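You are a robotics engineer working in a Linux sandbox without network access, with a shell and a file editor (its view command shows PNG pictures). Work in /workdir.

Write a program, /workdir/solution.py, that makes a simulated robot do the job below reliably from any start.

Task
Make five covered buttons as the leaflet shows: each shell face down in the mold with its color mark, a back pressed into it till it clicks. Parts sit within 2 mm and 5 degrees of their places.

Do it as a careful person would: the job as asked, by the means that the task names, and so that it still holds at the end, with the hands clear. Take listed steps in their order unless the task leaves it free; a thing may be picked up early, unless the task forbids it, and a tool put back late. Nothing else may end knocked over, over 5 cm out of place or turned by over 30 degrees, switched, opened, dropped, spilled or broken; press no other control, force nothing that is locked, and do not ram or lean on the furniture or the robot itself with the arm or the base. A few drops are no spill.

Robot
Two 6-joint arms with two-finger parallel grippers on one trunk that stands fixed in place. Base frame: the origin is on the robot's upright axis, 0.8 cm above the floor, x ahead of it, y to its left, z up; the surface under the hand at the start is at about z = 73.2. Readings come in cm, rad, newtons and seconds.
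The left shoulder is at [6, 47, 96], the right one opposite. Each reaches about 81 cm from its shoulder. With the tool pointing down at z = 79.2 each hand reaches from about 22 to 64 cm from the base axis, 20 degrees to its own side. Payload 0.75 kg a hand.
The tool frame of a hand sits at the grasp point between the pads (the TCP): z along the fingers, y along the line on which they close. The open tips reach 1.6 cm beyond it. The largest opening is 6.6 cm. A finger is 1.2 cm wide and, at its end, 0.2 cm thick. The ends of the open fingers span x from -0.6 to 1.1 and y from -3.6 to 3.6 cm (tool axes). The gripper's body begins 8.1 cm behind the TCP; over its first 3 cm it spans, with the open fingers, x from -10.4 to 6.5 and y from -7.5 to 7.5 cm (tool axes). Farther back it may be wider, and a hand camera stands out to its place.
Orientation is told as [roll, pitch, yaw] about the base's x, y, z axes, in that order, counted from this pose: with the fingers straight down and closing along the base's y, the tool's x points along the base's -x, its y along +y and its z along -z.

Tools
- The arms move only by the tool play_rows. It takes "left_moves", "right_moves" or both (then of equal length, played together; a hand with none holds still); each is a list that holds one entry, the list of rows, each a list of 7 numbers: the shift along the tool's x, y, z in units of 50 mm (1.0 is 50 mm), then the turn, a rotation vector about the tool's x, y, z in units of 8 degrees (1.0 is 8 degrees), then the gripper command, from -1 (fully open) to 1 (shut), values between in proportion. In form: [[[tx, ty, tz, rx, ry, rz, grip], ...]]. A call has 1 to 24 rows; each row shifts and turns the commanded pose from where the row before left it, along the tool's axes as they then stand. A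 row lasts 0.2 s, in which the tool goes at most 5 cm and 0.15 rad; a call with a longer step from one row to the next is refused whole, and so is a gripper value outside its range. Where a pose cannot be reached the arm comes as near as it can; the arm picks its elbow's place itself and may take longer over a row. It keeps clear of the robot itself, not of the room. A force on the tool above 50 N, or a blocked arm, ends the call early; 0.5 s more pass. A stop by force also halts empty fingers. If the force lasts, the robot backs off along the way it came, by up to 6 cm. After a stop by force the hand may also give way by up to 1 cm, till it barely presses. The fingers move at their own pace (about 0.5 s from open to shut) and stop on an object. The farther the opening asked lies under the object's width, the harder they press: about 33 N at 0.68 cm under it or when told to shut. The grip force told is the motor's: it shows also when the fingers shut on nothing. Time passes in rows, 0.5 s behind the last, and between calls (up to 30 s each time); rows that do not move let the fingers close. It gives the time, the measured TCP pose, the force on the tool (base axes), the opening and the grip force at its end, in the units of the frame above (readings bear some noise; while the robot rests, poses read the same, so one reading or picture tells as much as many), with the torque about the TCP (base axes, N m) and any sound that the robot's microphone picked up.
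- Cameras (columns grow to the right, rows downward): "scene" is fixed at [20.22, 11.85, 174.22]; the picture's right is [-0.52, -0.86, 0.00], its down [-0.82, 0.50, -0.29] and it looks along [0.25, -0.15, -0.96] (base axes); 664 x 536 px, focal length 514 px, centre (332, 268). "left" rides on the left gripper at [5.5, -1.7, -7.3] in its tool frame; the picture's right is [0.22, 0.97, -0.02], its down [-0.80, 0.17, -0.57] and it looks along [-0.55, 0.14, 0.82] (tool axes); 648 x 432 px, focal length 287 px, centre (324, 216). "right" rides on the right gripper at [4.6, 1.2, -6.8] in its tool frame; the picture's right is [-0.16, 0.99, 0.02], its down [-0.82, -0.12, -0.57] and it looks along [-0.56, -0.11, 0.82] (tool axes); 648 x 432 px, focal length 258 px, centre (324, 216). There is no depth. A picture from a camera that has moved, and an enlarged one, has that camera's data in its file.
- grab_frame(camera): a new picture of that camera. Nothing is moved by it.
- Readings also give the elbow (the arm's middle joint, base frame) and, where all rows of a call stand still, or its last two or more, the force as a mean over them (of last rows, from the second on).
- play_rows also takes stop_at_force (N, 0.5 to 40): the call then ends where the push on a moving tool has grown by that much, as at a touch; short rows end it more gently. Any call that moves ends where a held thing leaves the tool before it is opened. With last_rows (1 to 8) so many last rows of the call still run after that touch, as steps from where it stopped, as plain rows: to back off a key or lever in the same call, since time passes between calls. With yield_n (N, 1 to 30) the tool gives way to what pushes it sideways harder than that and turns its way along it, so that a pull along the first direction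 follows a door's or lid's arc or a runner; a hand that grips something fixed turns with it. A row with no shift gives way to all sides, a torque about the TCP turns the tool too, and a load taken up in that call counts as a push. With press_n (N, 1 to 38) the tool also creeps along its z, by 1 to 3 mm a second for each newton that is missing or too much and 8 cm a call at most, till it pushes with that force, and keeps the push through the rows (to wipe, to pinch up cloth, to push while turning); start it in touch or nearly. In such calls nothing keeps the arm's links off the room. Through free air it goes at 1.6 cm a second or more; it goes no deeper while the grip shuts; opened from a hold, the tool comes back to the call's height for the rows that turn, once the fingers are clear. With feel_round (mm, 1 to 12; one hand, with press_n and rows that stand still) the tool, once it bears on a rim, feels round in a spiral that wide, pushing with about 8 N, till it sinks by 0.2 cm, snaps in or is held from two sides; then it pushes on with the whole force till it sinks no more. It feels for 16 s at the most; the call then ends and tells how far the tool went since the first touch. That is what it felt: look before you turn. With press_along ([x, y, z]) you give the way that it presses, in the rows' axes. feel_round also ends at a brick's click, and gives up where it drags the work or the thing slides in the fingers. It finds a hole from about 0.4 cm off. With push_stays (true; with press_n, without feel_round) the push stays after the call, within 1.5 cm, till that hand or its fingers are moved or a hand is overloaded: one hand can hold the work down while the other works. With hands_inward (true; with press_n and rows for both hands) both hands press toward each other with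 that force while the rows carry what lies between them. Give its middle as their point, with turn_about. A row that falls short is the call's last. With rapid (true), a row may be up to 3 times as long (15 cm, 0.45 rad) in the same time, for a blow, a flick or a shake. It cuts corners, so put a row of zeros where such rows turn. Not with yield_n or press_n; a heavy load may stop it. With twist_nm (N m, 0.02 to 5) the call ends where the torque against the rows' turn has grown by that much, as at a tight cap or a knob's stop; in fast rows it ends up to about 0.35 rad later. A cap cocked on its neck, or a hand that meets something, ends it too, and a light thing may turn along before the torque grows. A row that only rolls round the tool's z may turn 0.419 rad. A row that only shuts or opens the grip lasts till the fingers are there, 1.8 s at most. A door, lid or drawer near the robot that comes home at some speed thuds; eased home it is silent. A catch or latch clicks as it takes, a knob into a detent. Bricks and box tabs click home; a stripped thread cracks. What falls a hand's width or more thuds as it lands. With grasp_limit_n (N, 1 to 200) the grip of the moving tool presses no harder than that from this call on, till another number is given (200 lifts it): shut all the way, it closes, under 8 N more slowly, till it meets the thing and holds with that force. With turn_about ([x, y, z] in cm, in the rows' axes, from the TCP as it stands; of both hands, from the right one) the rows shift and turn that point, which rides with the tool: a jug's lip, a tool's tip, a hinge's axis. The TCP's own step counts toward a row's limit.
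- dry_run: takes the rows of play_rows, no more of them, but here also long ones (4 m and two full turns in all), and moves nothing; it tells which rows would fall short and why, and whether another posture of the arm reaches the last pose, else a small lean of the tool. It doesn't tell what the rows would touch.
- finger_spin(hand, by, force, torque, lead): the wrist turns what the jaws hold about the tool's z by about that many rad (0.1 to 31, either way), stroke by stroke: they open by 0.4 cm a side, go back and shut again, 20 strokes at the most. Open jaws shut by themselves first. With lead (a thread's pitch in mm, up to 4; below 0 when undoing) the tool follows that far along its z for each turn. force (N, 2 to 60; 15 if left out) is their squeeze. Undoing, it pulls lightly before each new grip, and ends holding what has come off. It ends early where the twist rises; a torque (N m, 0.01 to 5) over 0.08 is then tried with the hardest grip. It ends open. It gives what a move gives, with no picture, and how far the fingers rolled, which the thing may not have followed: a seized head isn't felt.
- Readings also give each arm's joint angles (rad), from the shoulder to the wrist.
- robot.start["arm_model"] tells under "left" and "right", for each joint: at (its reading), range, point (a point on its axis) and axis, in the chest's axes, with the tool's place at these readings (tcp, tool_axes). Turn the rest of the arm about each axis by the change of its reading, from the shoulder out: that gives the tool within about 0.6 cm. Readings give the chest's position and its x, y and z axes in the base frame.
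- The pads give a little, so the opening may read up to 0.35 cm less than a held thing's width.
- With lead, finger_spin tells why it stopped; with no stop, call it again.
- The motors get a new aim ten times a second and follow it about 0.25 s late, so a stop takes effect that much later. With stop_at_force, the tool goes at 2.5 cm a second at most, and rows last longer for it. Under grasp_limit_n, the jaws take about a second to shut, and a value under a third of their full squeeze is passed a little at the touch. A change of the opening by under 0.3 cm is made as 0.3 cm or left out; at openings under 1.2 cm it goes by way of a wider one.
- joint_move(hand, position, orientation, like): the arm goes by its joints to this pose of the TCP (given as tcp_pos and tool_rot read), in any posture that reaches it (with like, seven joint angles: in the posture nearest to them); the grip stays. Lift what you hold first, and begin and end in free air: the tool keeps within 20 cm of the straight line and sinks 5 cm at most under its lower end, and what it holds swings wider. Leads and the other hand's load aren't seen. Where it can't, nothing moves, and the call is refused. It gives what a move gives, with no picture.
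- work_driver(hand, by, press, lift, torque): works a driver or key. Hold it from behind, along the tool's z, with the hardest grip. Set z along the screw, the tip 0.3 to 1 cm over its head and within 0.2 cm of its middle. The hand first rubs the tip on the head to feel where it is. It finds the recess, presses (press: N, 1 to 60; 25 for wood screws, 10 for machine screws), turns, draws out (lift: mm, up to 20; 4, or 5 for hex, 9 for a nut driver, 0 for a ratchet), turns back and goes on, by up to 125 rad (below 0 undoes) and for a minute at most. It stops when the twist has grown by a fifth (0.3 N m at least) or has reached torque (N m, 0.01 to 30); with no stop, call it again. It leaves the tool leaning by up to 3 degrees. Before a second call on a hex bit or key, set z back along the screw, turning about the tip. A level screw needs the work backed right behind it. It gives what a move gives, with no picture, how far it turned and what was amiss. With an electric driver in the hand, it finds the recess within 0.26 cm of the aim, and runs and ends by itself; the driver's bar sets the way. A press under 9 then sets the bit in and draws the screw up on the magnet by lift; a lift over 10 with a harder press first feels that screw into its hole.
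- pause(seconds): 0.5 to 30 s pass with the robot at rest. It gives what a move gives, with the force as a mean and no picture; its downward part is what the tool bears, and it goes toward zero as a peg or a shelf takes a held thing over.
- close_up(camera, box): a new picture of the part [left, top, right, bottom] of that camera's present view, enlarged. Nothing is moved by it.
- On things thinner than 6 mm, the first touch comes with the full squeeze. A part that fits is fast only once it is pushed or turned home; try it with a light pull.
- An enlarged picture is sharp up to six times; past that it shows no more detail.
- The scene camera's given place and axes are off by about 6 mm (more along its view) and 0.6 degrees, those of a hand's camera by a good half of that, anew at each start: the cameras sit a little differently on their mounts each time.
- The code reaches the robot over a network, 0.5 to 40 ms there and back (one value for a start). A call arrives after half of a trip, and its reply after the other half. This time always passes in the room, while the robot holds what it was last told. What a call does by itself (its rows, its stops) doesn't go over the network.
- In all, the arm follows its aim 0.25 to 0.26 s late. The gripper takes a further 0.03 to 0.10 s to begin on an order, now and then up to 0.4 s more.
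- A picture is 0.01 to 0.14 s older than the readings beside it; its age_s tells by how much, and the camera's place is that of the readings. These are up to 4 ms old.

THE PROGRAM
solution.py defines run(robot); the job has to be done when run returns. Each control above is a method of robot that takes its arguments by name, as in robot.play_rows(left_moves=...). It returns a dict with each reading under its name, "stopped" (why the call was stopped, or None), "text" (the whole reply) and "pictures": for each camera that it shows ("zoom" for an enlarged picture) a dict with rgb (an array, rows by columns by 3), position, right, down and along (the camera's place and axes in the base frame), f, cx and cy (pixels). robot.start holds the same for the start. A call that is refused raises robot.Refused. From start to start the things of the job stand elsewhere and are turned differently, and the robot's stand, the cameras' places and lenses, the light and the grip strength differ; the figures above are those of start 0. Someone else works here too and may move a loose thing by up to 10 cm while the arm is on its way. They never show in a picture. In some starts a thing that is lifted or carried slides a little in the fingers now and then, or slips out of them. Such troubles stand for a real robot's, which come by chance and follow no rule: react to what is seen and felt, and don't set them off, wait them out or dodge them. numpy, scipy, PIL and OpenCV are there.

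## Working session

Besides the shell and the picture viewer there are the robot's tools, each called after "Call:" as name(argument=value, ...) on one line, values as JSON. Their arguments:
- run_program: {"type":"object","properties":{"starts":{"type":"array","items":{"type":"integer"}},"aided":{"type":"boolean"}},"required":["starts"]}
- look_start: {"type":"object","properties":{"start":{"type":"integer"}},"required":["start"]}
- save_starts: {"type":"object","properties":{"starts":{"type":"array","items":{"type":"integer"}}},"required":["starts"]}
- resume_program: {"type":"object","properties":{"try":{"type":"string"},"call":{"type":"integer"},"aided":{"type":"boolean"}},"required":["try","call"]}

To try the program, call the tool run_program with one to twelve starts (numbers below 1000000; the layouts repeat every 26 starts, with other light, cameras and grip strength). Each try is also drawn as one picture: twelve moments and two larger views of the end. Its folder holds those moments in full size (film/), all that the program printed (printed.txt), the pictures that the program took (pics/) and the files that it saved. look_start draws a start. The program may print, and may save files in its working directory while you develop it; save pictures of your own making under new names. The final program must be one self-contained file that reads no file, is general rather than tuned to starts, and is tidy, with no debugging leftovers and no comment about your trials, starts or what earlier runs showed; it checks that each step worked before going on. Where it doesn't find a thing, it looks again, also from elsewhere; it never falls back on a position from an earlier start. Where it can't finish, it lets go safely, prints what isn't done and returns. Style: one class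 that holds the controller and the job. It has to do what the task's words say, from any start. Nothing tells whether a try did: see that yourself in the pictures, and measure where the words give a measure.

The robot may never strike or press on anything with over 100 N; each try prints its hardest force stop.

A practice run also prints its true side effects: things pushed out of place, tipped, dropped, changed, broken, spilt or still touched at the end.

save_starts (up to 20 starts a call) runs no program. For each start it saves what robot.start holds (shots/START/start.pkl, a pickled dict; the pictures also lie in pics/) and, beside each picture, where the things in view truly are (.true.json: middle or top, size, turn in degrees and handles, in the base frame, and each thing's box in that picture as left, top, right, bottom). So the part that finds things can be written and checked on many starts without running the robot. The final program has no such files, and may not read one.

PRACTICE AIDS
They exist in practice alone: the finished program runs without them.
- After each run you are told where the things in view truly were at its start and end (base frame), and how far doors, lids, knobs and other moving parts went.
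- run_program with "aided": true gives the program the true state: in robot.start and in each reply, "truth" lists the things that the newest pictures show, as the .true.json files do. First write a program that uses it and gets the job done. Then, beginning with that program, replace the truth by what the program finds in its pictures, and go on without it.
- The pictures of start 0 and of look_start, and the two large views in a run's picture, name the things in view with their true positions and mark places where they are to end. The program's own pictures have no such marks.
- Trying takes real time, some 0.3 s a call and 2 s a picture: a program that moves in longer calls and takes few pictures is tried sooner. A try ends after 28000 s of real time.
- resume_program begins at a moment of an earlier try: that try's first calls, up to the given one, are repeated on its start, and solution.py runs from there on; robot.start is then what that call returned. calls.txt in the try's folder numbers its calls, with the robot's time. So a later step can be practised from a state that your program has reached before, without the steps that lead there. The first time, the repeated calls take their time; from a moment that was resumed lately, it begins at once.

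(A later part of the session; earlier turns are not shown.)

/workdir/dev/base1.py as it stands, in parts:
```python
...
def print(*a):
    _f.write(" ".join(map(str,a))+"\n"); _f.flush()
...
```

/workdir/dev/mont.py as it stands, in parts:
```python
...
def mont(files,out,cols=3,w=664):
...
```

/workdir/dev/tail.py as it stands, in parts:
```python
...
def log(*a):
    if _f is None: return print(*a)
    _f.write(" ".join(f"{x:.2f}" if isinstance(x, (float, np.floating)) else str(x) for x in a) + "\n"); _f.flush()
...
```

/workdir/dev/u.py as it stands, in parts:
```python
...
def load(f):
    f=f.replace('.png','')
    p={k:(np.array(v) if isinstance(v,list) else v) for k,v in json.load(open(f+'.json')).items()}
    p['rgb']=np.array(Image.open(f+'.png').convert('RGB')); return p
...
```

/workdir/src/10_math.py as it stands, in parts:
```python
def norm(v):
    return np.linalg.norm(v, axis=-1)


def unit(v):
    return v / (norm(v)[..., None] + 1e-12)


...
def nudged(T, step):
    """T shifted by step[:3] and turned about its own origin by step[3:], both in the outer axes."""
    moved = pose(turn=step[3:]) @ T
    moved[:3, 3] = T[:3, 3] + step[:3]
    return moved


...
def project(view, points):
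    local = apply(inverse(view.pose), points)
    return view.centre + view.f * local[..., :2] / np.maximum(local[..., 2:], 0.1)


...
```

```bash
cd /workdir && cat src/20_arm.py src/30_mat.py
```

```text
    # ------------------------------------------------------------------ arms

    def make_arm(self, name):
        start = self.robot.start
        model, chest = start["arm_model"][name], np.array(start["chest position"])
        arm = Record(name=name, side=1 if name == "left" else -1, opening=OPEN, load=None,
                     zero=np.array(model["at"])[JOINTS], limits=np.array(model["range"])[JOINTS],
                     points=np.array(model["point"])[JOINTS] + chest, axes=unit(np.array(model["axis"])[JOINTS]),
                     tool=pose(model["tcp"] + chest, turn_of(np.array(model["tool_axes"]).T)))
        arm.mount = inverse(arm.tool) @ self.as_view(start["pictures"][name]).pose
        arm.eye = pose((0, 0, -TIP_BEYOND_TCP)) @ arm.mount
        # What the readings miss: joint offsets, a shift of the stand, a shift and turn of the camera.
        arm.error = np.zeros(15)
        arm.doubt = np.diag([.04, .02, .02, .07, .05, .05] + [1.2] * 3 + [.3] * 3 + [.008] * 3) ** 2
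        arm.seen_at = arm.zero
        self.adopt_reading(arm)
        return arm

    @staticmethod
    def forward(arm, q):
        """The tool's pose as the robot reckons it, and its Jacobian."""
        T, axes, points = np.eye(4), np.empty((6, 3)), np.empty((6, 3))
        for i in range(6):
            axes[i], points[i] = T[:3, :3] @ arm.axes[i], apply(T, arm.points[i])
            T = T @ pose(turn=arm.axes[i] * (q[i] - arm.zero[i]))
            T[:3, 3] = points[i] - T[:3, :3] @ arm.points[i]
        T = T @ arm.tool
        return T, np.vstack([np.cross(axes, T[:3, 3] - points).T, axes.T])

    def true_forward(self, arm, q):
        """The hand's calibrated pose on the mat, and its Jacobian."""
        tool, J = self.forward(arm, q + arm.error[:6])
        tool = pose(arm.error[6:9]) @ self.base @ tool
        hand = tool @ nudged(arm.mount, arm.error[9:]) @ inverse(arm.eye)
        shifts, turns = self.base[:3, :3] @ J[:3], self.base[:3, :3] @ J[3:]
        return hand, np.vstack([shifts + np.cross(turns.T, hand[:3, 3] - tool[:3, 3]).T, turns])

    @staticmethod
    def solve(forward, arm, goal, q):
        """Joint angles near q for the goal, and by how much they miss it."""
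        scale = np.array([1, 1, 1, 20, 20, 20.0])
        for _ in range(25):
            T, J = forward(arm, q)
            miss, J = gap(T, goal) * scale, J * scale[:, None]
            if norm(miss) < 1e-3:
                break
            step = np.linalg.solve(J.T @ J + (0.01 + norm(miss)) * np.eye(6), J.T @ miss)
            q = q + step / max(1, np.abs(step).max() / 0.4)
        return q, norm(miss)

    def read_tool(self, arm):
        turn = Rotation.from_euler("xyz", self.reading[arm.name + "_tool_rot"]).as_rotvec()
        return pose(self.reading[arm.name + "_tcp_pos"], turn) @ DOWN

    def joints(self, arm, tool=None):
        """The joint angles, refined by the finer reading of the tool's pose."""
        rough = np.array(self.reading[arm.name + "_joint angles"])[JOINTS]
        return self.solve(self.forward, arm, self.read_tool(arm) if tool is None else tool, rough)[0]

    def hand(self, arm):
        return self.true_forward(arm, self.joints(arm))[0]

    def width(self, arm):
        return self.reading[arm.name + "_gripper_width"]

    def adopt_reading(self, arm):
        arm.sent, arm.aim = self.read_tool(arm), self.joints(arm)

    def shoulder(self, arm):
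        return apply(self.base, arm.points[1]) + arm.error[6:9]

    def posture(self, arm, hand):
        """Elbow-up joint angles for a hand pose, or None where it is out of comfortable reach."""
        wrist = apply(hand, (0, 0, -TIP_BEYOND_TCP - norm(arm.tool[:3, 3] - arm.points[4])))
        out = wrist - self.shoulder(arm)
        if norm(out) > norm(arm.points[2] - arm.points[1]) + norm(arm.points[4] - arm.points[2]) - 0.7:
            return None
        bearing = np.arctan2(out[1], out[0])
        roll = (bearing - yaw_of(hand @ DOWN) + np.pi) % (2 * np.pi) - np.pi
        seed = np.array([-arm.side * (bearing - yaw_of(self.base)), 0.7, 1.3, 0, 1.1, -arm.side * roll])
        q, miss = self.solve(self.true_forward, arm, hand, seed)
        inside = np.all((q > arm.limits[:, 0] + 0.1) & (q < arm.limits[:, 1] - 0.1))
        return q if miss < 0.01 and inside and q[4] > 0.3 else None

    def play(self, arm, aims, rest=1):
        """Sends the arm through these commanded joint angles, a row each. False if it was stopped."""
        aims = list(aims) + [aims[-1]] * rest
        for first in range(0, len(aims), 24):
            rows = []
            for arm.aim in aims[first:first + 24]:
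                tool = self.forward(arm, arm.aim)[0]
                step, arm.sent = inverse(arm.sent) @ tool, tool
                row = np.r_[step[:3, 3] / 5, turn_of(step) / np.radians(8), 1 - 2 * arm.opening / OPEN]
                rows.append(np.round(row, 7).tolist())
            self.reading = self.robot.play_rows(**{arm.name + "_moves": [rows]})
            self.clicked |= "click" in self.reading["text"]
            if self.reading["stopped"]:
                self.adopt_reading(arm)
                return False
        return True

    def glide(self, arm, aim, pace=3.5, rest=1):
        """Takes the command along a straight line to the aim, by pace cm a row at most."""
        begin, end = arm.sent[:3, 3], self.forward(arm, aim)[0][:3, 3]
        count = int(norm(end - begin) / pace) + 1
        while True:
            shares = np.linspace(0, 1, count + 1)[:, None]
            seeds = arm.aim + shares * (aim - arm.aim)
            tools = [self.forward(arm, q)[0] for q in seeds]
            widest = max(norm(gap(a, b)[3:]) for a, b in zip(tools, tools[1:]))
            if widest < 0.14:
                break
            count = int(count * widest / 0.14) + 1
        for tool, share in zip(tools, shares):
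            tool[:3, 3] = begin + share * (end - begin)
        way = [self.solve(self.forward, arm, tool, q) + (q,) for tool, q in zip(tools[1:-1], seeds[1:-1])]
        straight = all(miss < 0.05 for _, miss, _ in way)
        if not straight and max(norm(np.diff([self.forward(arm, q)[0][:3, 3] for q in seeds], axis=0))) > 4.8:
            return self.glide(arm, aim, pace / 2, rest)
        return self.play(arm, [exact if straight else q for exact, _, q in way] + [aim], rest)

    def move(self, arm, hand, pace=3.5, rest=1):
        """Moves the hand to a pose, leading each joint by its friction."""
        goal, now = self.posture(arm, hand), self.joints(arm)
        if goal is None:
            raise RuntimeError(f"the {arm.name} arm cannot reach that far")
        lead = np.clip(arm.aim - now + 4 * (goal - now), LAG_FALLING, LAG_RISING)
        return self.glide(arm, goal + lead, pace, rest)

    def settle(self, arm, hand, sideways=0.04, vertical=0.06, tries=8):
        """Brings the fingertips the last millimetres to a pose. False if the arm was stopped."""
        for _ in range(tries):
            q = self.joints(arm)
            now, J = self.true_forward(arm, q)
            miss = hand[:3, 3] - now[:3, 3]
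            if norm(miss[:2]) < sideways and abs(miss[2]) < vertical:
                break
            step = np.zeros(6)
            step[FINE_JOINTS] = 0.8 * np.linalg.solve(J[:3, FINE_JOINTS], miss)
            if abs(step[1] * J[2, 1]) < vertical / 2:
                step[1] = 0
            else:
                lead = arm.aim[1] - q[1]
                taken_up = max(lead, LAG_RISING[1] - .004) if step[1] > 0 else min(lead, LAG_FALLING[1] + .004)
                step[1] += taken_up - lead
            if not self.glide(arm, arm.aim + step, 0.6, rest=0):
                return False
        return True

    def grip(self, arm, opening, rows=2):
        arm.opening = float(np.clip(opening, 0, OPEN))
        return self.play(arm, [arm.aim], rows - 1)

    # ------------------------------------------------------------------ cameras and the mat

    @staticmethod
    def as_view(picture):
        axes = np.stack([picture["right"], picture["down"], picture["along"]], axis=1)
        return Record(rgb=np.asarray(picture["rgb"]), pose=pose(picture["position"], turn_of(axes)),
                      f=picture["f"], centre=np.array([picture["cx"], picture["cy"]]) - 0.5, hidden=None)

    @staticmethod
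    def mat_lines(view):
        """Points on light, straight lines on green: their rays, line planes, weights and boldness."""
        red, green, blue = cv2.split(cv2.GaussianBlur(view.rgb.astype(np.float32), (0, 0), 2))
        mat = (green > 1.1 * red + 2) & (green > 0.8 * blue) & (green > 30)
        mat = cv2.erode(mat.astype(np.uint8), np.ones((5, 5)), borderValue=0) > 0
        light = np.log(view.rgb.mean(axis=2, dtype=np.float32) + 15)
        gx, gy, xx, xy, yy = (ndimage.gaussian_filter(light, 1.4, order=order)[mat]
                              for order in ((0, 1), (1, 0), (0, 2), (1, 1), (2, 0)))
        spread = np.hypot((xx - yy) / 2, xy)
        bold = spread - (xx + yy) / 2
        across = np.exp(0.5j * np.arctan2(-2 * xy, yy - xx))
        offset = (gx * across.real + gy * across.imag) / np.maximum(bold, 1e-9)
        ridge = (bold > 0.006) & (np.abs(2 * spread - bold) < 0.4 * bold) & (np.abs(offset) < 0.65)
        mat[mat] = ridge
        piece = ndimage.label(mat, np.ones((3, 3)))[0][mat] - 1
        length = np.bincount(piece)[piece]

        def piece_mean(z):
            return (np.bincount(piece, z.real) + 1j * np.bincount(piece, z.imag))[piece] / length

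        rows, columns = np.nonzero(mat)
        spot = columns - view.centre[0] + 1j * (rows - view.centre[1]) + (offset * across)[ridge]
        arm = spot - piece_mean(spot)
        along = piece_mean(arm ** 2)
        rays = np.stack([spot.real, spot.imag, np.full(len(spot), view.f)], axis=1) / view.f
        angle = np.angle(along) / 2
        planes = unit(np.cross(rays, np.stack([np.cos(angle), np.sin(angle), 0 * angle], axis=1)))
        keep = (length >= 8) & (piece_mean(arm * arm.conj()).real - np.abs(along) < 0.3)
        keep &= unit(rays) @ view.pose[2, :3] < -0.2
        return rays[keep], planes[keep], np.minimum(length[keep], 40) / 40, bold[ridge][keep]

    def register(self, view, lines, turn_doubt, shift_doubt):
        """The camera's pose by the mat's lines, starting from view.pose; None if they do not tell it."""
        rays, planes, weight, bold = lines
        if len(rays) < 200:
            return None
        T = view.pose
        for width in np.geomspace(max(2 * turn_doubt, 0.02), 0.01, 7):
            normals = planes @ T[:3, :3].T
            axis = (np.abs(normals[:, 0]) < np.abs(normals[:, 1])).astype(int)
            run = np.eye(3)[1 - axis]
            slant = (normals * run).sum(axis=1)
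            if turn_doubt > 0.012:
                T = nudged(T, np.r_[0, 0, 0, robust_step(np.cross(normals, run), slant, weight, width)])
        rays, axis, weight, bold = (values[np.abs(slant) < 0.06] for values in (rays, axis, weight, bold))
        if np.bincount(axis, minlength=2).min() < 60:
            return None
        across = np.eye(3)[axis]
        sight = rays @ T[:3, :3].T
        slope = (sight * across).sum(axis=1) / -sight[:, 2]
        heights = T[2, 3] + np.linspace(-1, 1, 301) * min(0.3 + 3 * shift_doubt, 0.25 * T[2, 3])
        beats = np.stack([np.exp(2j * np.pi / CELL * np.outer(heights, slope[axis == a][::3])).sum(axis=1)
                          for a in (0, 1)], axis=1)
        best = np.abs(beats).sum(axis=1).argmax()
        phase = -np.angle(beats[best]) / (2 * np.pi) * CELL
        T = pose(np.r_[(phase - T[:2, 3] + CELL / 2) % CELL - CELL / 2, heights[best] - T[2, 3]]) @ T
        for width in (3, 2, 2, 1, 0.6, 0.6):
            sight = rays @ T[:3, :3].T
            outward, foot = (sight * across).sum(axis=1), T[axis, 3]
            number = np.round((foot - outward / sight[:, 2] * T[2, 3]) / CELL)
            normals = across * T[2, 3] + np.outer(number * CELL - foot, UP)
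            pixels = view.f / norm((normals @ T[:3, :3])[:, :2])
            miss = (normals * sight).sum(axis=1) * pixels
            J = np.hstack([np.outer(outward, UP) - across * sight[:, 2:], np.cross(sight, normals)])
            T = nudged(T, robust_step(J * pixels[:, None], miss, weight, width))
        good = np.abs(miss) < 0.7
        if good.mean() < 0.6 or min(len(set(number[good & (axis == a)])) for a in (0, 1)) < 3:
            return None
        if shift_doubt > 0.35:
            n = CELLS_PER_BOLD_LINE
            for a in (0, 1):
                mine = good & (axis == a)
                kind = number[mine].astype(int) % n
                boldest = (np.bincount(kind, bold[mine], n) / (np.bincount(kind, None, n) + 20)).argmax()
                T[a, 3] -= ((boldest + n // 2) % n - n // 2) * CELL
        return T

    def find_mat(self):
        """The pose of the robot's base on the mat, from whichever camera sees enough of its lines."""
        for name in ("scene", "left", "right"):
            view = self.as_view(self.robot.start["pictures"][name])
            told, lines = view.pose, self.mat_lines(view)
            normals = lines[1] @ told[:3, :3].T
            yaw = np.angle(np.sum(lines[2] * np.exp(4j * np.arctan2(normals[:, 1], normals[:, 0])))) / 4
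            for turn, turn_doubt in product((0, .01, -.01, .02, -.02), (0.01 if name == "scene" else 0.08,)):
                view.pose = raised(spin(turn - yaw) @ told, -MAT_HEIGHT)
                found = self.register(view, lines, turn_doubt, 1.3)
                if found is not None:
                    base = spin(yaw_of(found @ inverse(told)))
                    return pose(np.r_[(found - base @ told)[:2, 3], -MAT_HEIGHT]) @ base
        raise RuntimeError("the cutting mat is not in view")

    def calibrate(self, arm, view):
        """Registers a hand picture to the mat and updates the arm's error from it (Kalman filter)."""
        q = self.joints(arm, view.pose @ inverse(arm.mount))
        travel = min(norm(q - arm.seen_at), 1.0) + 0.01
        doubt = arm.doubt + travel * np.diag([.002] * 6 + [.06] * 3 + [0] * 6) ** 2
        before = arm.error

        def camera(error):
            arm.error = error
            return self.true_forward(arm, q)[0] @ arm.eye

        def linearised(error):
            others = [camera(error + 1e-4 * e) for e in np.eye(15)]
            T = camera(error)
            return T, np.array([gap(T, other) for other in others]).T / 1e-4

        view.pose, H = linearised(before)
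        noise = np.diag([.01] * 3 + [.0006] * 3) ** 2
        spread = np.sqrt(np.diag(H @ doubt @ H.T + noise))
        found = self.register(view, self.mat_lines(view), spread[3:].max(), spread[:3].max())
        view.sure = found is not None and bool(np.all(np.abs(gap(view.pose, found)) < 5 * spread + ([.1] * 3 + [.004] * 3)))
        if view.sure:
            for _ in range(3):
                T, H = linearised(arm.error)
                gain = doubt @ H.T @ inverse(H @ doubt @ H.T + noise)
                arm.error = before + gain @ (gap(T, found) + H @ (arm.error - before))
            arm.doubt, arm.seen_at, view.pose = doubt - gain @ H @ doubt, q, found

    def look(self, arm):
        """A picture from the hand's camera, with its true pose."""
        view = self.as_view(self.robot.grab_frame(camera=arm.name)["pictures"][arm.name])
        self.calibrate(arm, view)
        self.mask_fingers(arm, view)
        return view

    def zoom(self, arm, wide, centre, radius):
        """An enlarged picture of a ball about the centre; the arm still stands as for the wide picture."""
        size = np.array(wide.rgb.shape[1::-1])
        outline = project(wide, centre + radius * np.vstack([np.eye(3), -np.eye(3)]))
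        share = np.clip((np.ptp(outline, axis=0) / size).max(), 1 / 6, 1)
        if share > 0.85:
            return wide
        span = np.round(size * share).astype(int)
        corner = np.clip(project(wide, centre) - span / 2, 0, size - span).astype(int)
        reply = self.robot.close_up(camera=arm.name, box=np.r_[corner, corner + span].tolist())
        view = self.as_view(reply["pictures"]["zoom"])
        view.pose = self.true_forward(arm, self.joints(arm, view.pose @ inverse(arm.mount)))[0] @ arm.eye
        self.mask_fingers(arm, view)
        return view
```

```bash
cd /workdir && cat dev/stub.py dev/tail.py dev/exp2.py dev/u.py dev/mont.py
```

```text
    def __init__(self, robot):
        self.robot, self.reading, self.clicked = robot, robot.start, False
        self.base = self.find_mat()
        self.arms = [self.make_arm("left"), self.make_arm("right")]
    def mask_fingers(self, arm, view): pass


import pickle, time, traceback
np.set_printoptions(precision=2, suppress=True, linewidth=170)
_f = open("log.txt", "w") if __name__ != "lib" else None
def log(*a):
    if _f is None: return print(*a)
    _f.write(" ".join(f"{x:.2f}" if isinstance(x, (float, np.floating)) else str(x) for x in a) + "\n"); _f.flush()
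def ori(p, yaw=0, pitch=0, roll=0):
    return pose(p) @ spin(np.radians(yaw)) @ pose(turn=(0, -np.radians(pitch), 0)) @ pose(turn=(np.radians(roll), 0, 0)) @ DOWN
def show(T): return f"{T[:3,3]} yaw {np.degrees(yaw_of(T)):.1f} tilt {np.degrees(tilt_of(T)):.1f}"
class Counter:
    def __init__(s, robot): s._r = robot; s.n = 0; s.start = robot.start; s.Refused = robot.Refused; s.truth = robot.start.get("truth")
    def __getattr__(s, name):
        def f(**k):
            r = getattr(s._r, name)(**k); s.n += 1
            s.truth = r.get("truth", s.truth)
            extra = [l for l in r["text"].split("\n") if name == "play_rows" and l.split(":")[0] not in s.start and "allow" not in l and "mean force" not in l]
            if r["stopped"] or extra: log("  !! call", s.n, r["stopped"], [e for e in extra if e != r["stopped"]])
            return r
        return f
class Logged(ButtonMaker):
    def __init__(s, robot):
        s.views = {}
        super().__init__(Counter(robot))
    def keep(s, arm, v):
        v.n = s.robot.n
        s.views[v.n] = dict(pose=v.pose.copy(), f=v.f, centre=v.centre, arm=arm.name, width=s.width(arm), eye=arm.eye.copy(), truth=s.robot.truth)
    def look(s, arm):
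        pred = s.hand(arm) @ arm.eye
        v = super().look(arm); s.keep(arm, v); g = gap(pred, v.pose)
        if not v.sure or norm(g[:3]) > .12: log("  look", v.n, arm.name, "sure", v.sure, g[:3], np.degrees(g[3:]))
        return v
    def zoom(s, arm, wide, c, r):
        v = super().zoom(arm, wide, c, r)
        if v is not wide: s.keep(arm, v)
        return v
    def dump(s): pickle.dump(dict(views=s.views, base=s.base, arms=s.arms, start={k: v for k, v in s.robot.start.items()}), open("views.pkl", "wb"))
def run(robot):
    b=Logged(robot); L,R=b.arms; a=L
    B=lambda *p: apply(b.base,(p[0],p[1],74+p[2]))
    try:
        b.move(R,ori(B(28,-40,20),45)); b.move(a,ori(B(46,6,10),-20,20),rest=3)
        for j,st in ((0,.0005),(2,.001),(3,.001),(4,.001)):
            q0=a.aim.copy(); T0,J=b.forward(a,q0); p0=b.read_tool(a)[:3,3]; out=[]; cr=[]
            for k in list(range(1,19))+list(range(17,-1,-1)):
                b.play(a,[q0+np.eye(6)[j]*st*k],0); d=b.read_tool(a)[:3,3]-p0; u=unit(J[:3,j]); out.append(int(round(d@u*100))); cr.append(int(round(norm(d-u*(d@u))*100)))
            log(j,'step',norm(J[:3,j])*st*100,*out); log('   cross',*cr)
        q0=a.aim.copy(); p0=b.forward(a,q0)[0][:3,3]
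        D=np.array([.008,-.05,.02,.015,.02,0])
        for rep in range(2):
          out=[]
          for k in range(12):
            q=q0+np.array([.0004,0,0,0,.001,0])*k*rep
            b.play(a,[q+D,q+D,q+D*.6,q+D*.3,q],1); out.append(np.round((b.read_tool(a)[:3,3]-b.forward(a,q)[0][:3,3])*100).astype(int))
          log(*out)
    except Exception: log(traceback.format_exc())
import numpy as np, json, pickle, cv2, glob, sys
from PIL import Image
sys.path.insert(0,'/workdir/dev'); sys.path.insert(0,'/workdir')
from mont import mont
np.set_printoptions(precision=2,suppress=True,linewidth=170)
def load(f):
    f=f.replace('.png','')
    p={k:(np.array(v) if isinstance(v,list) else v) for k,v in json.load(open(f+'.json')).items()}
    p['rgb']=np.array(Image.open(f+'.png').convert('RGB')); return p
def proj(p,X):
    d=np.array(X)-p['position']; z=d@p['along']
    return np.stack([p['cx']+p['f']*(d@p['right'])/z,p['cy']+p['f']*(d@p['down'])/z],-1)
def truth(s): return json.load(open(f'/workdir/shots/{s}/pics/000_scene.true.json'))['things']
def ortho(p,z,x0=20,x1=85,y0=-55,y1=50,res=.1):
    X,Y=np.meshgrid(np.arange(x1,x0,-res),np.arange(y1,y0,-res),indexing='ij')
    uv=proj(p,np.stack([X,Y,0*X+z],-1)).astype(np.float32)-.5
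    return cv2.remap(p['rgb'],uv[...,0],uv[...,1],cv2.INTER_CUBIC)
import sys
from PIL import Image, ImageDraw
def mont(files,out,cols=3,w=664):
    ims=[Image.open(f).convert('RGB') if isinstance(f,str) else Image.fromarray(f) for f in files]
    ims=[i.resize((w,int(i.height*w/i.width)),Image.LANCZOS) for i in ims]
    h=max(i.height for i in ims)
    M=Image.new('RGB',(w*cols,h*((len(ims)+cols-1)//cols)))
    for k,i in enumerate(ims):
        if isinstance(files[k],str): ImageDraw.Draw(i).text((3,3),files[k][-40:],fill=(255,255,0))
        M.paste(i,((k%cols)*w,(k//cols)*h))
    M.save(out)
if __name__=='__main__':
    mont(sys.argv[4:],sys.argv[1],int(sys.argv[2]),int(sys.argv[3]))
```

```bash
cd /workdir && cat dev/exp1.py && ls runs/010_start55/pics | head -100 | tr '\n' ' ' && P=runs/010_start55/pics && python3 dev/mont.py v/a.png 3 520 $P/025*.png $P/036*.png $P/044*.png $P/047*.png $P/060*.png $P/068*.png $P/087*.png $P/111*.png $P/137*.png
```

```text
def run(robot):
    b=Logged(robot); L,R=b.arms
    T=[apply(b.base,t['centre']) for t in robot.start['truth']]; zt=robot.start['truth'][0]['foot_top_z'][0]-74
    T=[t-[0,0,zt] for t in T]; B=lambda *p: apply(b.base,(p[0],p[1],74+p[2]))
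    try:
        for a in b.arms: b.look(a)
        for a in (R,L):
            for p,y,pi in [((32,20,24),0,-10),((38,30,20),-70,-20),((40,25,15),30,10),((28,40,20),-45,0)]:
                b.move(a,ori(B(p[0],p[1]*a.side,p[2]),y*a.side,pi)); v=b.look(a)
            log(a.error, np.sqrt(np.diag(a.doubt)))
        def shot(a,H,X,r):
            if b.posture(a,H) is None: return log('skip')
            b.move(a,H,rest=2); v=b.look(a); z=b.zoom(a,v,X,r); log('view',z.n,X)
        for y in (11,5.6,0):
            b.look(L); T[0]=apply(b.base,b.robot.truth[0]['centre'])-[0,0,zt]; X=T[0]+[1,y,1.4]
            shot(L,ori(X+[0,0,3],-30,20),X,2.8); shot(L,ori(X+[0,0,3],-10,30),X,2.8)
        shot(L,ori(T[0]+[0,3,10],110,-30),T[0]+[1,8,1.4],5); shot(L,ori(T[0]+[0,3,10],110,-30),T[0]+[1,0,1.4],5)
        b.move(L,ori(T[0]+[0,10,12],0,10))
        for i,r in ((5,1.8),(2,2.3),(3,2.8)):
            X=T[i]; b.move(L,ori(X+[0,0,5]))
            for y,pi in ((0,0),(10,30),(-80,-10 if i==3 else -25)): shot(L,ori(X+[0,0,2],y,pi),X,r)
        b.move(L,ori(B(28,15,12)))
        for w in (6.6,4,2,.5):
            b.grip(L,w,3); v=b.look(L); log('finger',b.zoom(L,v,b.hand(L)[:3,3],w/2+.8).n,b.width(L))
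        b.move(L,ori(B(28,40,20),-45))
        for i,r in ((10,1.6),(7,2),(8,2.5)):
            X=T[i]; b.move(R,ori(X+[0,0,6],20,10))
            for y,pi in ((20,10),(-10,30),(170,-25)): shot(R,ori(X+[0,0,2.5],y,pi),X,r)
        b.move(R,ori(B(28,-15,12)))
        for w in (6.6,4,2,.5):
            b.grip(R,w,3); v=b.look(R); log('finger',b.zoom(R,v,b.hand(R)[:3,3],w/2+.8).n,b.width(R))
    except Exception: log(traceback.format_exc())
    b.dump()
000_left.json 000_left.png 000_right.json 000_right.png 000_scene.json 000_scene.png 001_left.json 001_left.png 002_right.json 002_right.png 004_right.json 004_right.png 006_right.json 006_right.png 009_right.json 009_right.png 011_right.json 011_right.png 013_left.json 013_left.png 016_left.json 016_left.png 018_left.json 018_left.png 021_left.json 021_left.png 022_left.json 022_left.png 024_left.json 024_left.png 025_zoom.json 025_zoom.png 027_left.json 027_left.png 028_zoom.json 028_zoom.png 029_left.json 029_left.png 032_left.json 032_left.png 033_zoom.json 033_zoom.png 035_left.json 035_left.png 036_zoom.json 036_zoom.png 037_left.json 037_left.png 039_left.json 039_left.png 040_zoom.json 040_zoom.png 043_left.json 043_left.png 044_zoom.json 044_zoom.png 046_left.json 046_left.png 047_zoom.json 047_zoom.png 050_left.json 050_left.png 051_zoom.json 051_zoom.png 056_left.json 056_left.png 057_zoom.json 057_zoom.png 059_left.json 059_left.png 060_zoom.json 060_zoom.png 063_left.json 063_left.png 064_zoom.json 064_zoom.png 067_left.json 067_left.png 068_zoom.json 068_zoom.png 071_left.json 071_left.png 072_zoom.json 072_zoom.png 074_left.json 074_left.png 075_zoom.json 075_zoom.png 079_left.json 079_left.png 080_zoom.json 080_zoom.png 082_left.json 082_left.png 083_zoom.json 083_zoom.png 086_left.json 086_left.png 087_zoom.json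 087_zoom.png 
```

View /workdir/v/a.png

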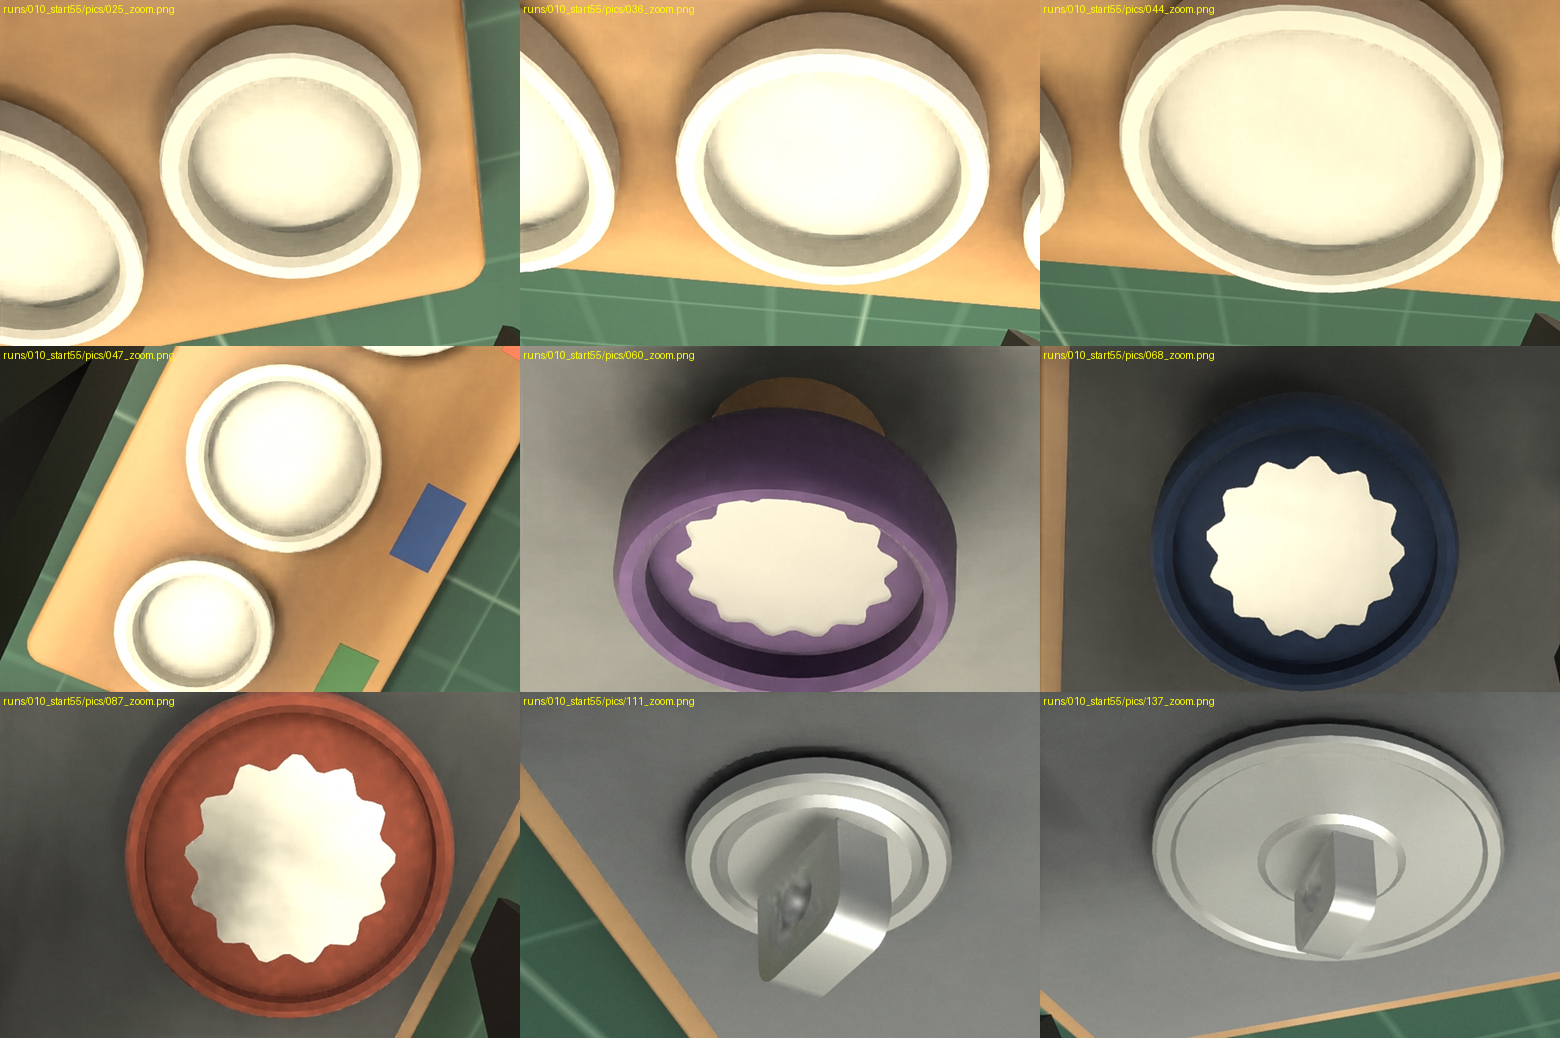

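View /workdir/start0/pics/000_scene.png

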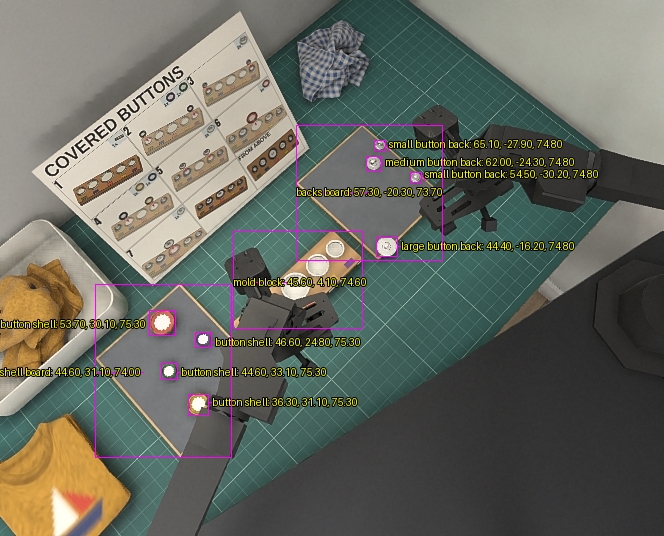

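```bash
cd /workdir && cat > dev/lib.py <<'E'
import sys, glob, pickle, json, os
sys.path.insert(0,'/workdir/dev')
from mont import mont
from PIL import Image
_src=''.join(open(f).read() for f in sorted(glob.glob('/workdir/src/*.py')))+open('/workdir/dev/tail.py').read()
_n=__name__; __name__='lib'
open('/tmp/libsrc.py','w').write(_src)
exec(compile(_src,'/tmp/libsrc.py','exec'))
def load_run(d):
    D=pickle.load(open(d+'/views.pkl','rb')); V={}
    files=sorted(f for f in glob.glob(d+'/pics/*.png') if not os.path.basename(f).startswith('000'))
    files.sort(key=lambda f:int(os.path.basename(f).split('_')[0]))
    assert len(files)>=len(D['views']),(len(files),len(D['views']))
    for (n,v),f in zip(sorted(D['views'].items()),files):
        V[n]=Record(**v,file=f,n=n)
    return D,V
def pic(v):
    v.rgb=np.array(Image.open(v.file).convert('RGB'))
    if not hasattr(v,'hidden'): v.hidden=None
    return v
E
cat > dev/geo.py <<'E'
from lib import *
from scipy.optimize import minimize
D,V=load_run('/workdir/runs/010_start55')
def grads(v,s):
    L=np.log(pic(v).rgb.astype(np.float32)+15); L=cv2.GaussianBlur(L,(0,0),s)
    return cv2.Sobel(L,-1,1,0)/8*s,cv2.Sobel(L,-1,0,1)/8*s
A=np.linspace(0,2*np.pi,90,endpoint=False)
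def sc(v,G,c,r,z,sat=.01):
    r=np.atleast_1d(r)[:,None]; z=np.atleast_1d(z)[:,None]
    def P(a): return project(v,np.stack([c[0]+r*np.cos(a),c[1]+r*np.sin(a),z+0*a],-1))
    p=P(A); t=unit(P(A+.01)-p); p=p.astype(np.float32)
    gx,gy=[cv2.remap(g,p[...,0],p[...,1],cv2.INTER_LINEAR) for g in G]
    n=norm(gx*t[...,1:]-gy*t[...,:1]); al=norm(gx*t[...,:1]+gy*t[...,1:]); e=np.maximum(n-2*al,0)
    return (e/(e+sat)).mean(1)
def profile(ns,c,r0,z0,rr,zr):
    vs=[V[n] for n in ns]; x=np.r_[c,r0,z0]
    G=[grads(v,3) for v in vs]
    rng=np.random.default_rng(0)
    f=lambda x:-sum(sc(v,g,x[:2],x[2],x[3])[0] for v,g in zip(vs,G))
    x=min((minimize(f,x+rng.normal(size=4)*[.25,.25,.1,.1],method='Powell') for k in range(25)),key=lambda r:r.fun).x
    G=[grads(v,1.2) for v in vs]; x=minimize(f,x,method='Nelder-Mead',options=dict(initial_simplex=np.vstack([x,x+.02*np.eye(4)]))).x
    R,Z=np.meshgrid(np.arange(*rr,.01),np.arange(*zr,.01)[::-1])
    S=np.mean([np.stack([sc(v,g,x[:2],r,z) for r,z in zip(R,Z)]) for v,g in zip(vs,G)],0)
    pk=(S==ndimage.maximum_filter(S,9))&(S>.25)
    print(ns,np.round(x,3).tolist(),[(round(a,2),round(b,2),round(s,2)) for s,a,b in sorted(zip(S[pk].tolist(),R[pk].tolist(),Z[pk].tolist()),reverse=True)[:9]])
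    return cv2.applyColorMap(np.clip(S*330,0,255).astype(np.uint8),cv2.COLORMAP_INFERNO)[...,::-1].copy()
if __name__=='__main__':
  ims=[profile((22,25,42),(47.9,3.0),1.85,2.9,(.8,2.8),(1.6,3.2)),
  profile((29,32,42),(47.9,-2.1),2.3,2.9,(1.2,3.2),(1.6,3.2)),
  profile((36,39,45),(47.9,-7.7),2.8,2.9,(1.6,3.6),(1.6,3.2)),
  profile((50,53,56),(52.86,12.96),1.4,2.7,(0.3,2.3),(1.4,3.)),
  profile((60,63,66),(45.09,13.0),1.9,2.7,(0.8,2.8),(1.4,3.)),
  profile((70,73,76),(60.22,15.89),2.4,2.7,(1.,3),(1.4,3.)),
  profile((94,97,101),(54.04,-41.6),1.1,1.3,(0.2,2.2),(.7,2.3)),
  profile((105,108,112),(47.91,-42.18),1.55,1.3,(0.2,2.2),(.7,2.3)),
  profile((116,119,123),(60.7,-39.37),2.05,1.3,(0.3,2.3),(.7,2.3))]
  mont(ims,'/workdir/v/a.png',3,400)
E
cd dev && time python3 geo.py
```

```text
(22, 25, 42) [48.15, 3.63, 1.915, 2.881] [(1.92, 2.88, 0.9), (1.52, 2.79, 0.8), (1.63, 2.91, 0.74), (1.39, 2.23, 0.64), (1.93, 2.31, 0.59), (1.78, 1.72, 0.56), (1.86, 1.8, 0.55), (2.07, 2.39, 0.54), (1.65, 1.89, 0.53)]
(29, 32, 42) [48.14, -1.383, 2.369, 2.882] [(2.37, 2.88, 0.96), (1.97, 2.79, 0.83), (2.09, 2.91, 0.79), (1.81, 2.25, 0.67), (1.97, 2.13, 0.6), (2.45, 2.4, 0.57), (1.96, 2.23, 0.57), (2.39, 2.65, 0.56), (2.39, 2.31, 0.56)]
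(36, 39, 45) [48.152, -7.612, 2.861, 2.861] [(2.86, 2.86, 0.91), (2.46, 2.78, 0.81), (2.59, 2.9, 0.76), (2.32, 2.22, 0.66), (2.29, 2.33, 0.62), (2.52, 2.04, 0.59), (2.89, 2.64, 0.58), (2.44, 3.03, 0.56), (2.44, 3.1, 0.55)]
(50, 53, 56) [53.067, 13.093, 1.177, 2.793] [(1.18, 2.8, 0.68), (1.17, 2.53, 0.59), (1.1, 2.6, 0.53), (1.17, 2.68, 0.52), (1.3, 2.68, 0.52), (1.16, 2.94, 0.5), (1.08, 2.7, 0.5), (1.38, 2.88, 0.48), (1.34, 2.07, 0.47)]
(60, 63, 66) [45.449, 13.093, 1.853, 2.738] [(1.65, 2.64, 0.86), (1.85, 2.74, 0.83), (1.91, 2.68, 0.77), (1.75, 2.75, 0.76), (1.64, 2.4, 0.74), (1.58, 2.45, 0.68), (1.93, 2.46, 0.63), (1.93, 2.16, 0.61), (1.58, 2.71, 0.58)]
(70, 73, 76) [60.575, 16.129, 2.202, 2.608] [(2.38, 2.76, 0.77), (2.2, 2.61, 0.71), (2.12, 2.41, 0.69), (2.11, 2.51, 0.68), (2.13, 2.71, 0.67), (2.22, 2.85, 0.66), (2.12, 2.81, 0.61), (2.4, 2.55, 0.61), (2.33, 2.07, 0.58)]
(94, 97, 101) [54.572, -41.484, 1.153, 1.218] [(1.15, 1.22, 0.77), (1.16, 1.03, 0.66), (0.95, 1.29, 0.61), (0.8, 1.29, 0.51), (0.94, 1.0, 0.5), (1.06, 0.81, 0.48), (1.11, 1.53, 0.46), (0.94, 1.11, 0.44), (0.93, 0.82, 0.43)]
(105, 108, 112) [48.413, -42.06, 1.605, 1.214] [(1.6, 1.21, 0.87), (1.56, 1.27, 0.85), (1.4, 1.28, 0.82), (1.34, 1.21, 0.79), (1.61, 1.06, 0.7), (0.9, 1.2, 0.68), (0.8, 1.27, 0.6), (1.4, 0.98, 0.55), (1.36, 1.52, 0.51)]
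(116, 119, 123) [61.201, -39.206, 2.099, 1.239] [(2.1, 1.24, 0.91), (1.91, 1.27, 0.85), (1.84, 1.23, 0.83), (0.9, 1.22, 0.76), (2.12, 1.1, 0.75), (0.8, 1.29, 0.68), (1.93, 1.03, 0.57), (1.93, 0.86, 0.56), (2.05, 0.83, 0.54)]
real	0m52.250s
user	0m51.806s
sys	0m0.180s
```

View /workdir/v/a.png

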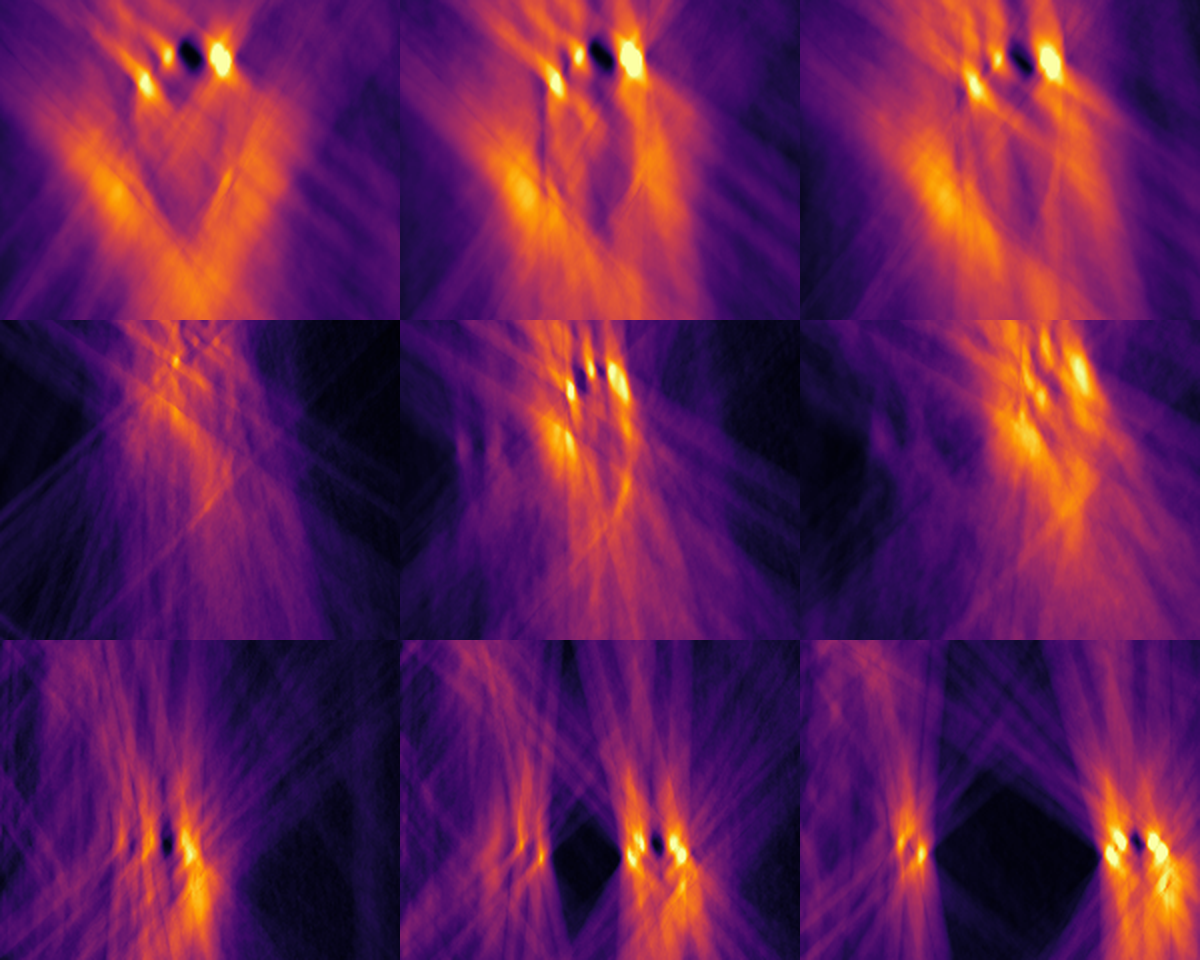

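```bash
cd /workdir && P=runs/010_start55/pics && python3 dev/mont.py v/a.png 3 560 $P/091*.png $P/098*.png $P/101*.png $P/146*.png $P/153*.png $P/156*.png
```

```text
(no output)
```

View /workdir/v/a.png

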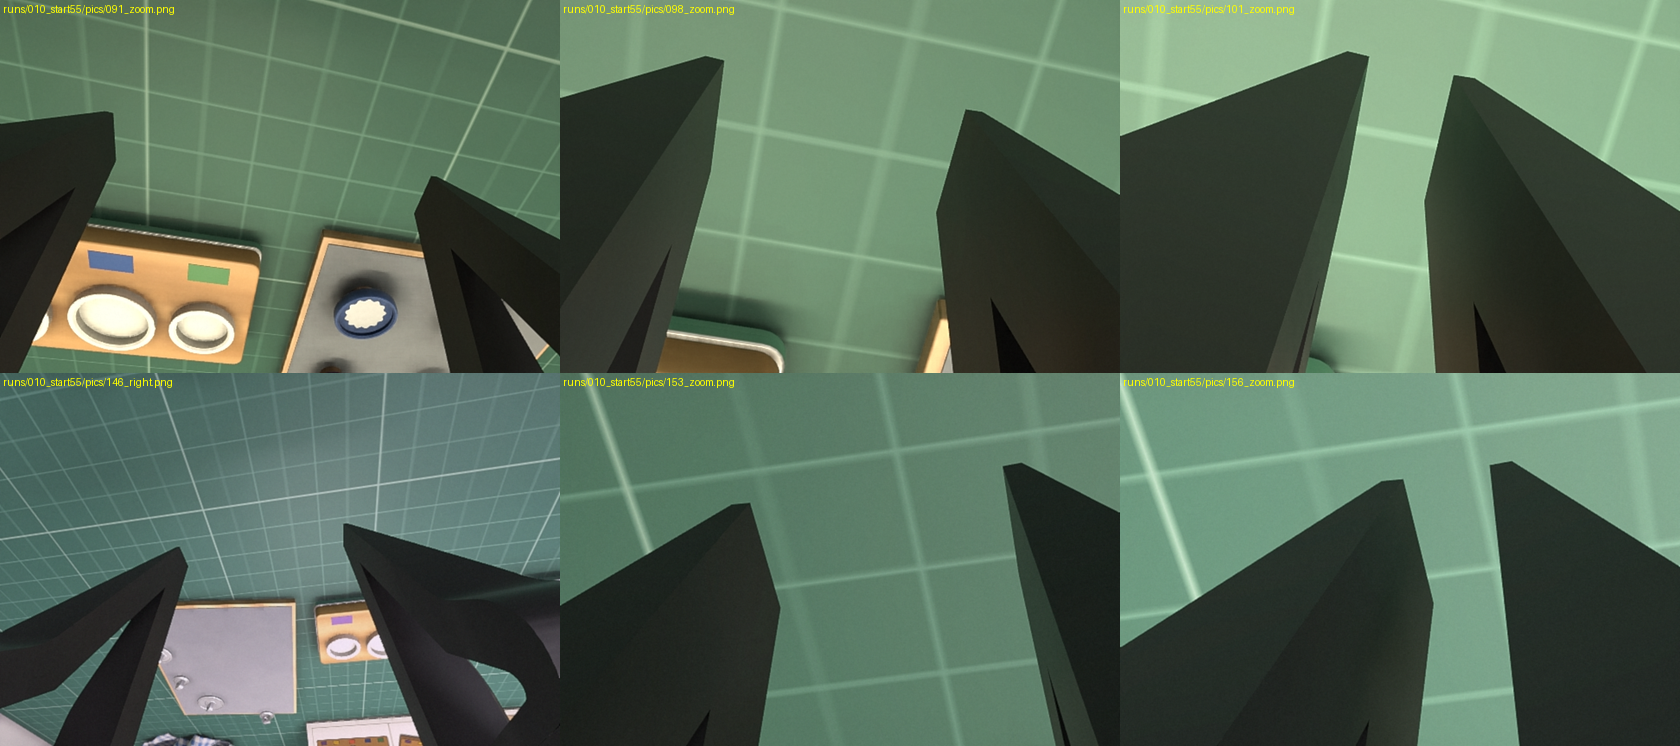

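```bash
cd /workdir && cp dev/stub.py src/15_init.py && cat > dev/fing.py <<'E'
from lib import *
from scipy.optimize import least_squares
D,V=load_run('/workdir/runs/010_start55')
k=648/560
# montage px: A (inner near), B (inner far), C (outer near), point on far edge, point on outer edge, point on near inner edge
obs={80:[((113,113),(116,160),(105,111),(15,372),(0,125),(0,180)),((431,176),(414,213),(439,177),(452,372),(559,240),None)],
86:[((164,60),(151,170),(146,56),(99,372),(0,98),(0,302)),((406,109),(376,212),(422,112),(394,372),(559,195),(559,300))],
89:[((249,56),(226,190),(228,51),(186,372),(0,135),(146,372)),((334,75),(304,200),(355,78),(316,372),(559,211),(527,372))],
133:[((190,130),(220,235),(172,132),(202,372),(0,232),(22,372)),((443,93),(459,200),(461,90),(500,372),(559,138),(525,372))],
136:[((283,106),(313,230),(262,109),(299,372),(0,274),(115,372)),((370,92),None,(392,88),(400,372),(559,193),None)]}
def res(x):
    hw,th,sf,sn,so,sx=x[:6]; out=[]
    for n,two in obs.items():
        v=V[n]; e=x[6:12] if v.arm=='left' else x[12:18]
        w=Record(pose=nudged(v.eye,e),f=v.f,centre=v.centre)
        for s,o in zip((-1,1),two):
            y=s*v.width/2
            P=np.array([(hw,y,0),(-hw,y,0),(hw,y+s*th,0)])
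            for p,q in zip(P,o[:3]):
                if q: out+=list(project(w,p)-((np.array(q)+.5)*k-.5))
            for p,d,q in zip(P[[1,2,0]],[(-sf,0,-1),(sx,s*so,-1),(sn,0,-1)],o[3:]):
                if q:
                    a,b=project(w,np.array([p,p+d])); t=unit(b-a); r=(np.array(q)+.5)*k-.5-a; out.append(t[0]*r[1]-t[1]*r[0])
    return np.r_[out,x[9:12]/.008,x[15:18]/.008,(sx-sn)*10]
r=least_squares(res,np.r_[.3,.15,.3,.3,.4,.3,np.zeros(12)],loss='soft_l1')
np.set_printoptions(precision=3); print(r.x[:6],r.x[6:12],r.x[12:]); print(np.round(r.fun,1)); print(V[80].eye,V[133].eye)
E
cd dev && python3 fing.py; cd ..; P=runs/010_start55/pics; python3 dev/mont.py v/a.png 3 520 $P/107*.png $P/116*.png $P/121*.png $P/124*.png runs/005_start3/pics/085*.png runs/005_start3/pics/091*.png
```

```text
[0.503 0.14  0.109 0.33  0.25  0.309] [-0.143  0.641 -0.225  0.053 -0.015  0.014] [-0.238 -1.124 -0.122 -0.066  0.011 -0.028]
[  4.4   0.1   4.6  -0.5   5.    0.7  -8.6  -8.8 -49.3   1.7  -0.1   1.7   1.1  -0.7   0.1   0.6   7.8  -0.9   0.5  -0.1   0.1  -0.4   1.1   7.6  -6.4  -0.2   0.2  -0.3
   3.   -0.1   0.6   0.  -16.5   0.5   0.9  -2.1   0.8  -0.2  -6.   -1.4   1.9  15.9   1.  102.5  -0.2  -1.2   3.4  -0.3  -1.4  -0.1 -24.3  -8.5 -82.5  -0.9  -0.7  -4.2
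   1.   -0.5  -0.1   5.8  -0.8 -36.2   0.1  -0.1  -2.1   1.7  -0.2   0.4 -16.3   4.5  -5.    0.   -1.2  -4.1   0.1   0.5  -1.2  14.    8.4  34.5   1.7   0.3   0.1   1.5
   6.9   0.9   6.6  -1.9   1.8  -8.3   1.3  -3.5  -0.2]
[[ 0.228 -0.743 -0.629  4.712]
 [ 0.971  0.128  0.201 -1.083]
 [-0.069 -0.657  0.751 -8.438]
 [ 0.     0.     0.     1.   ]] [[-0.152 -0.82  -0.552  5.32 ]
 [ 0.988 -0.128 -0.083  1.925]
 [-0.003 -0.558  0.83  -8.901]
 [ 0.     0.     0.     1.   ]]
```

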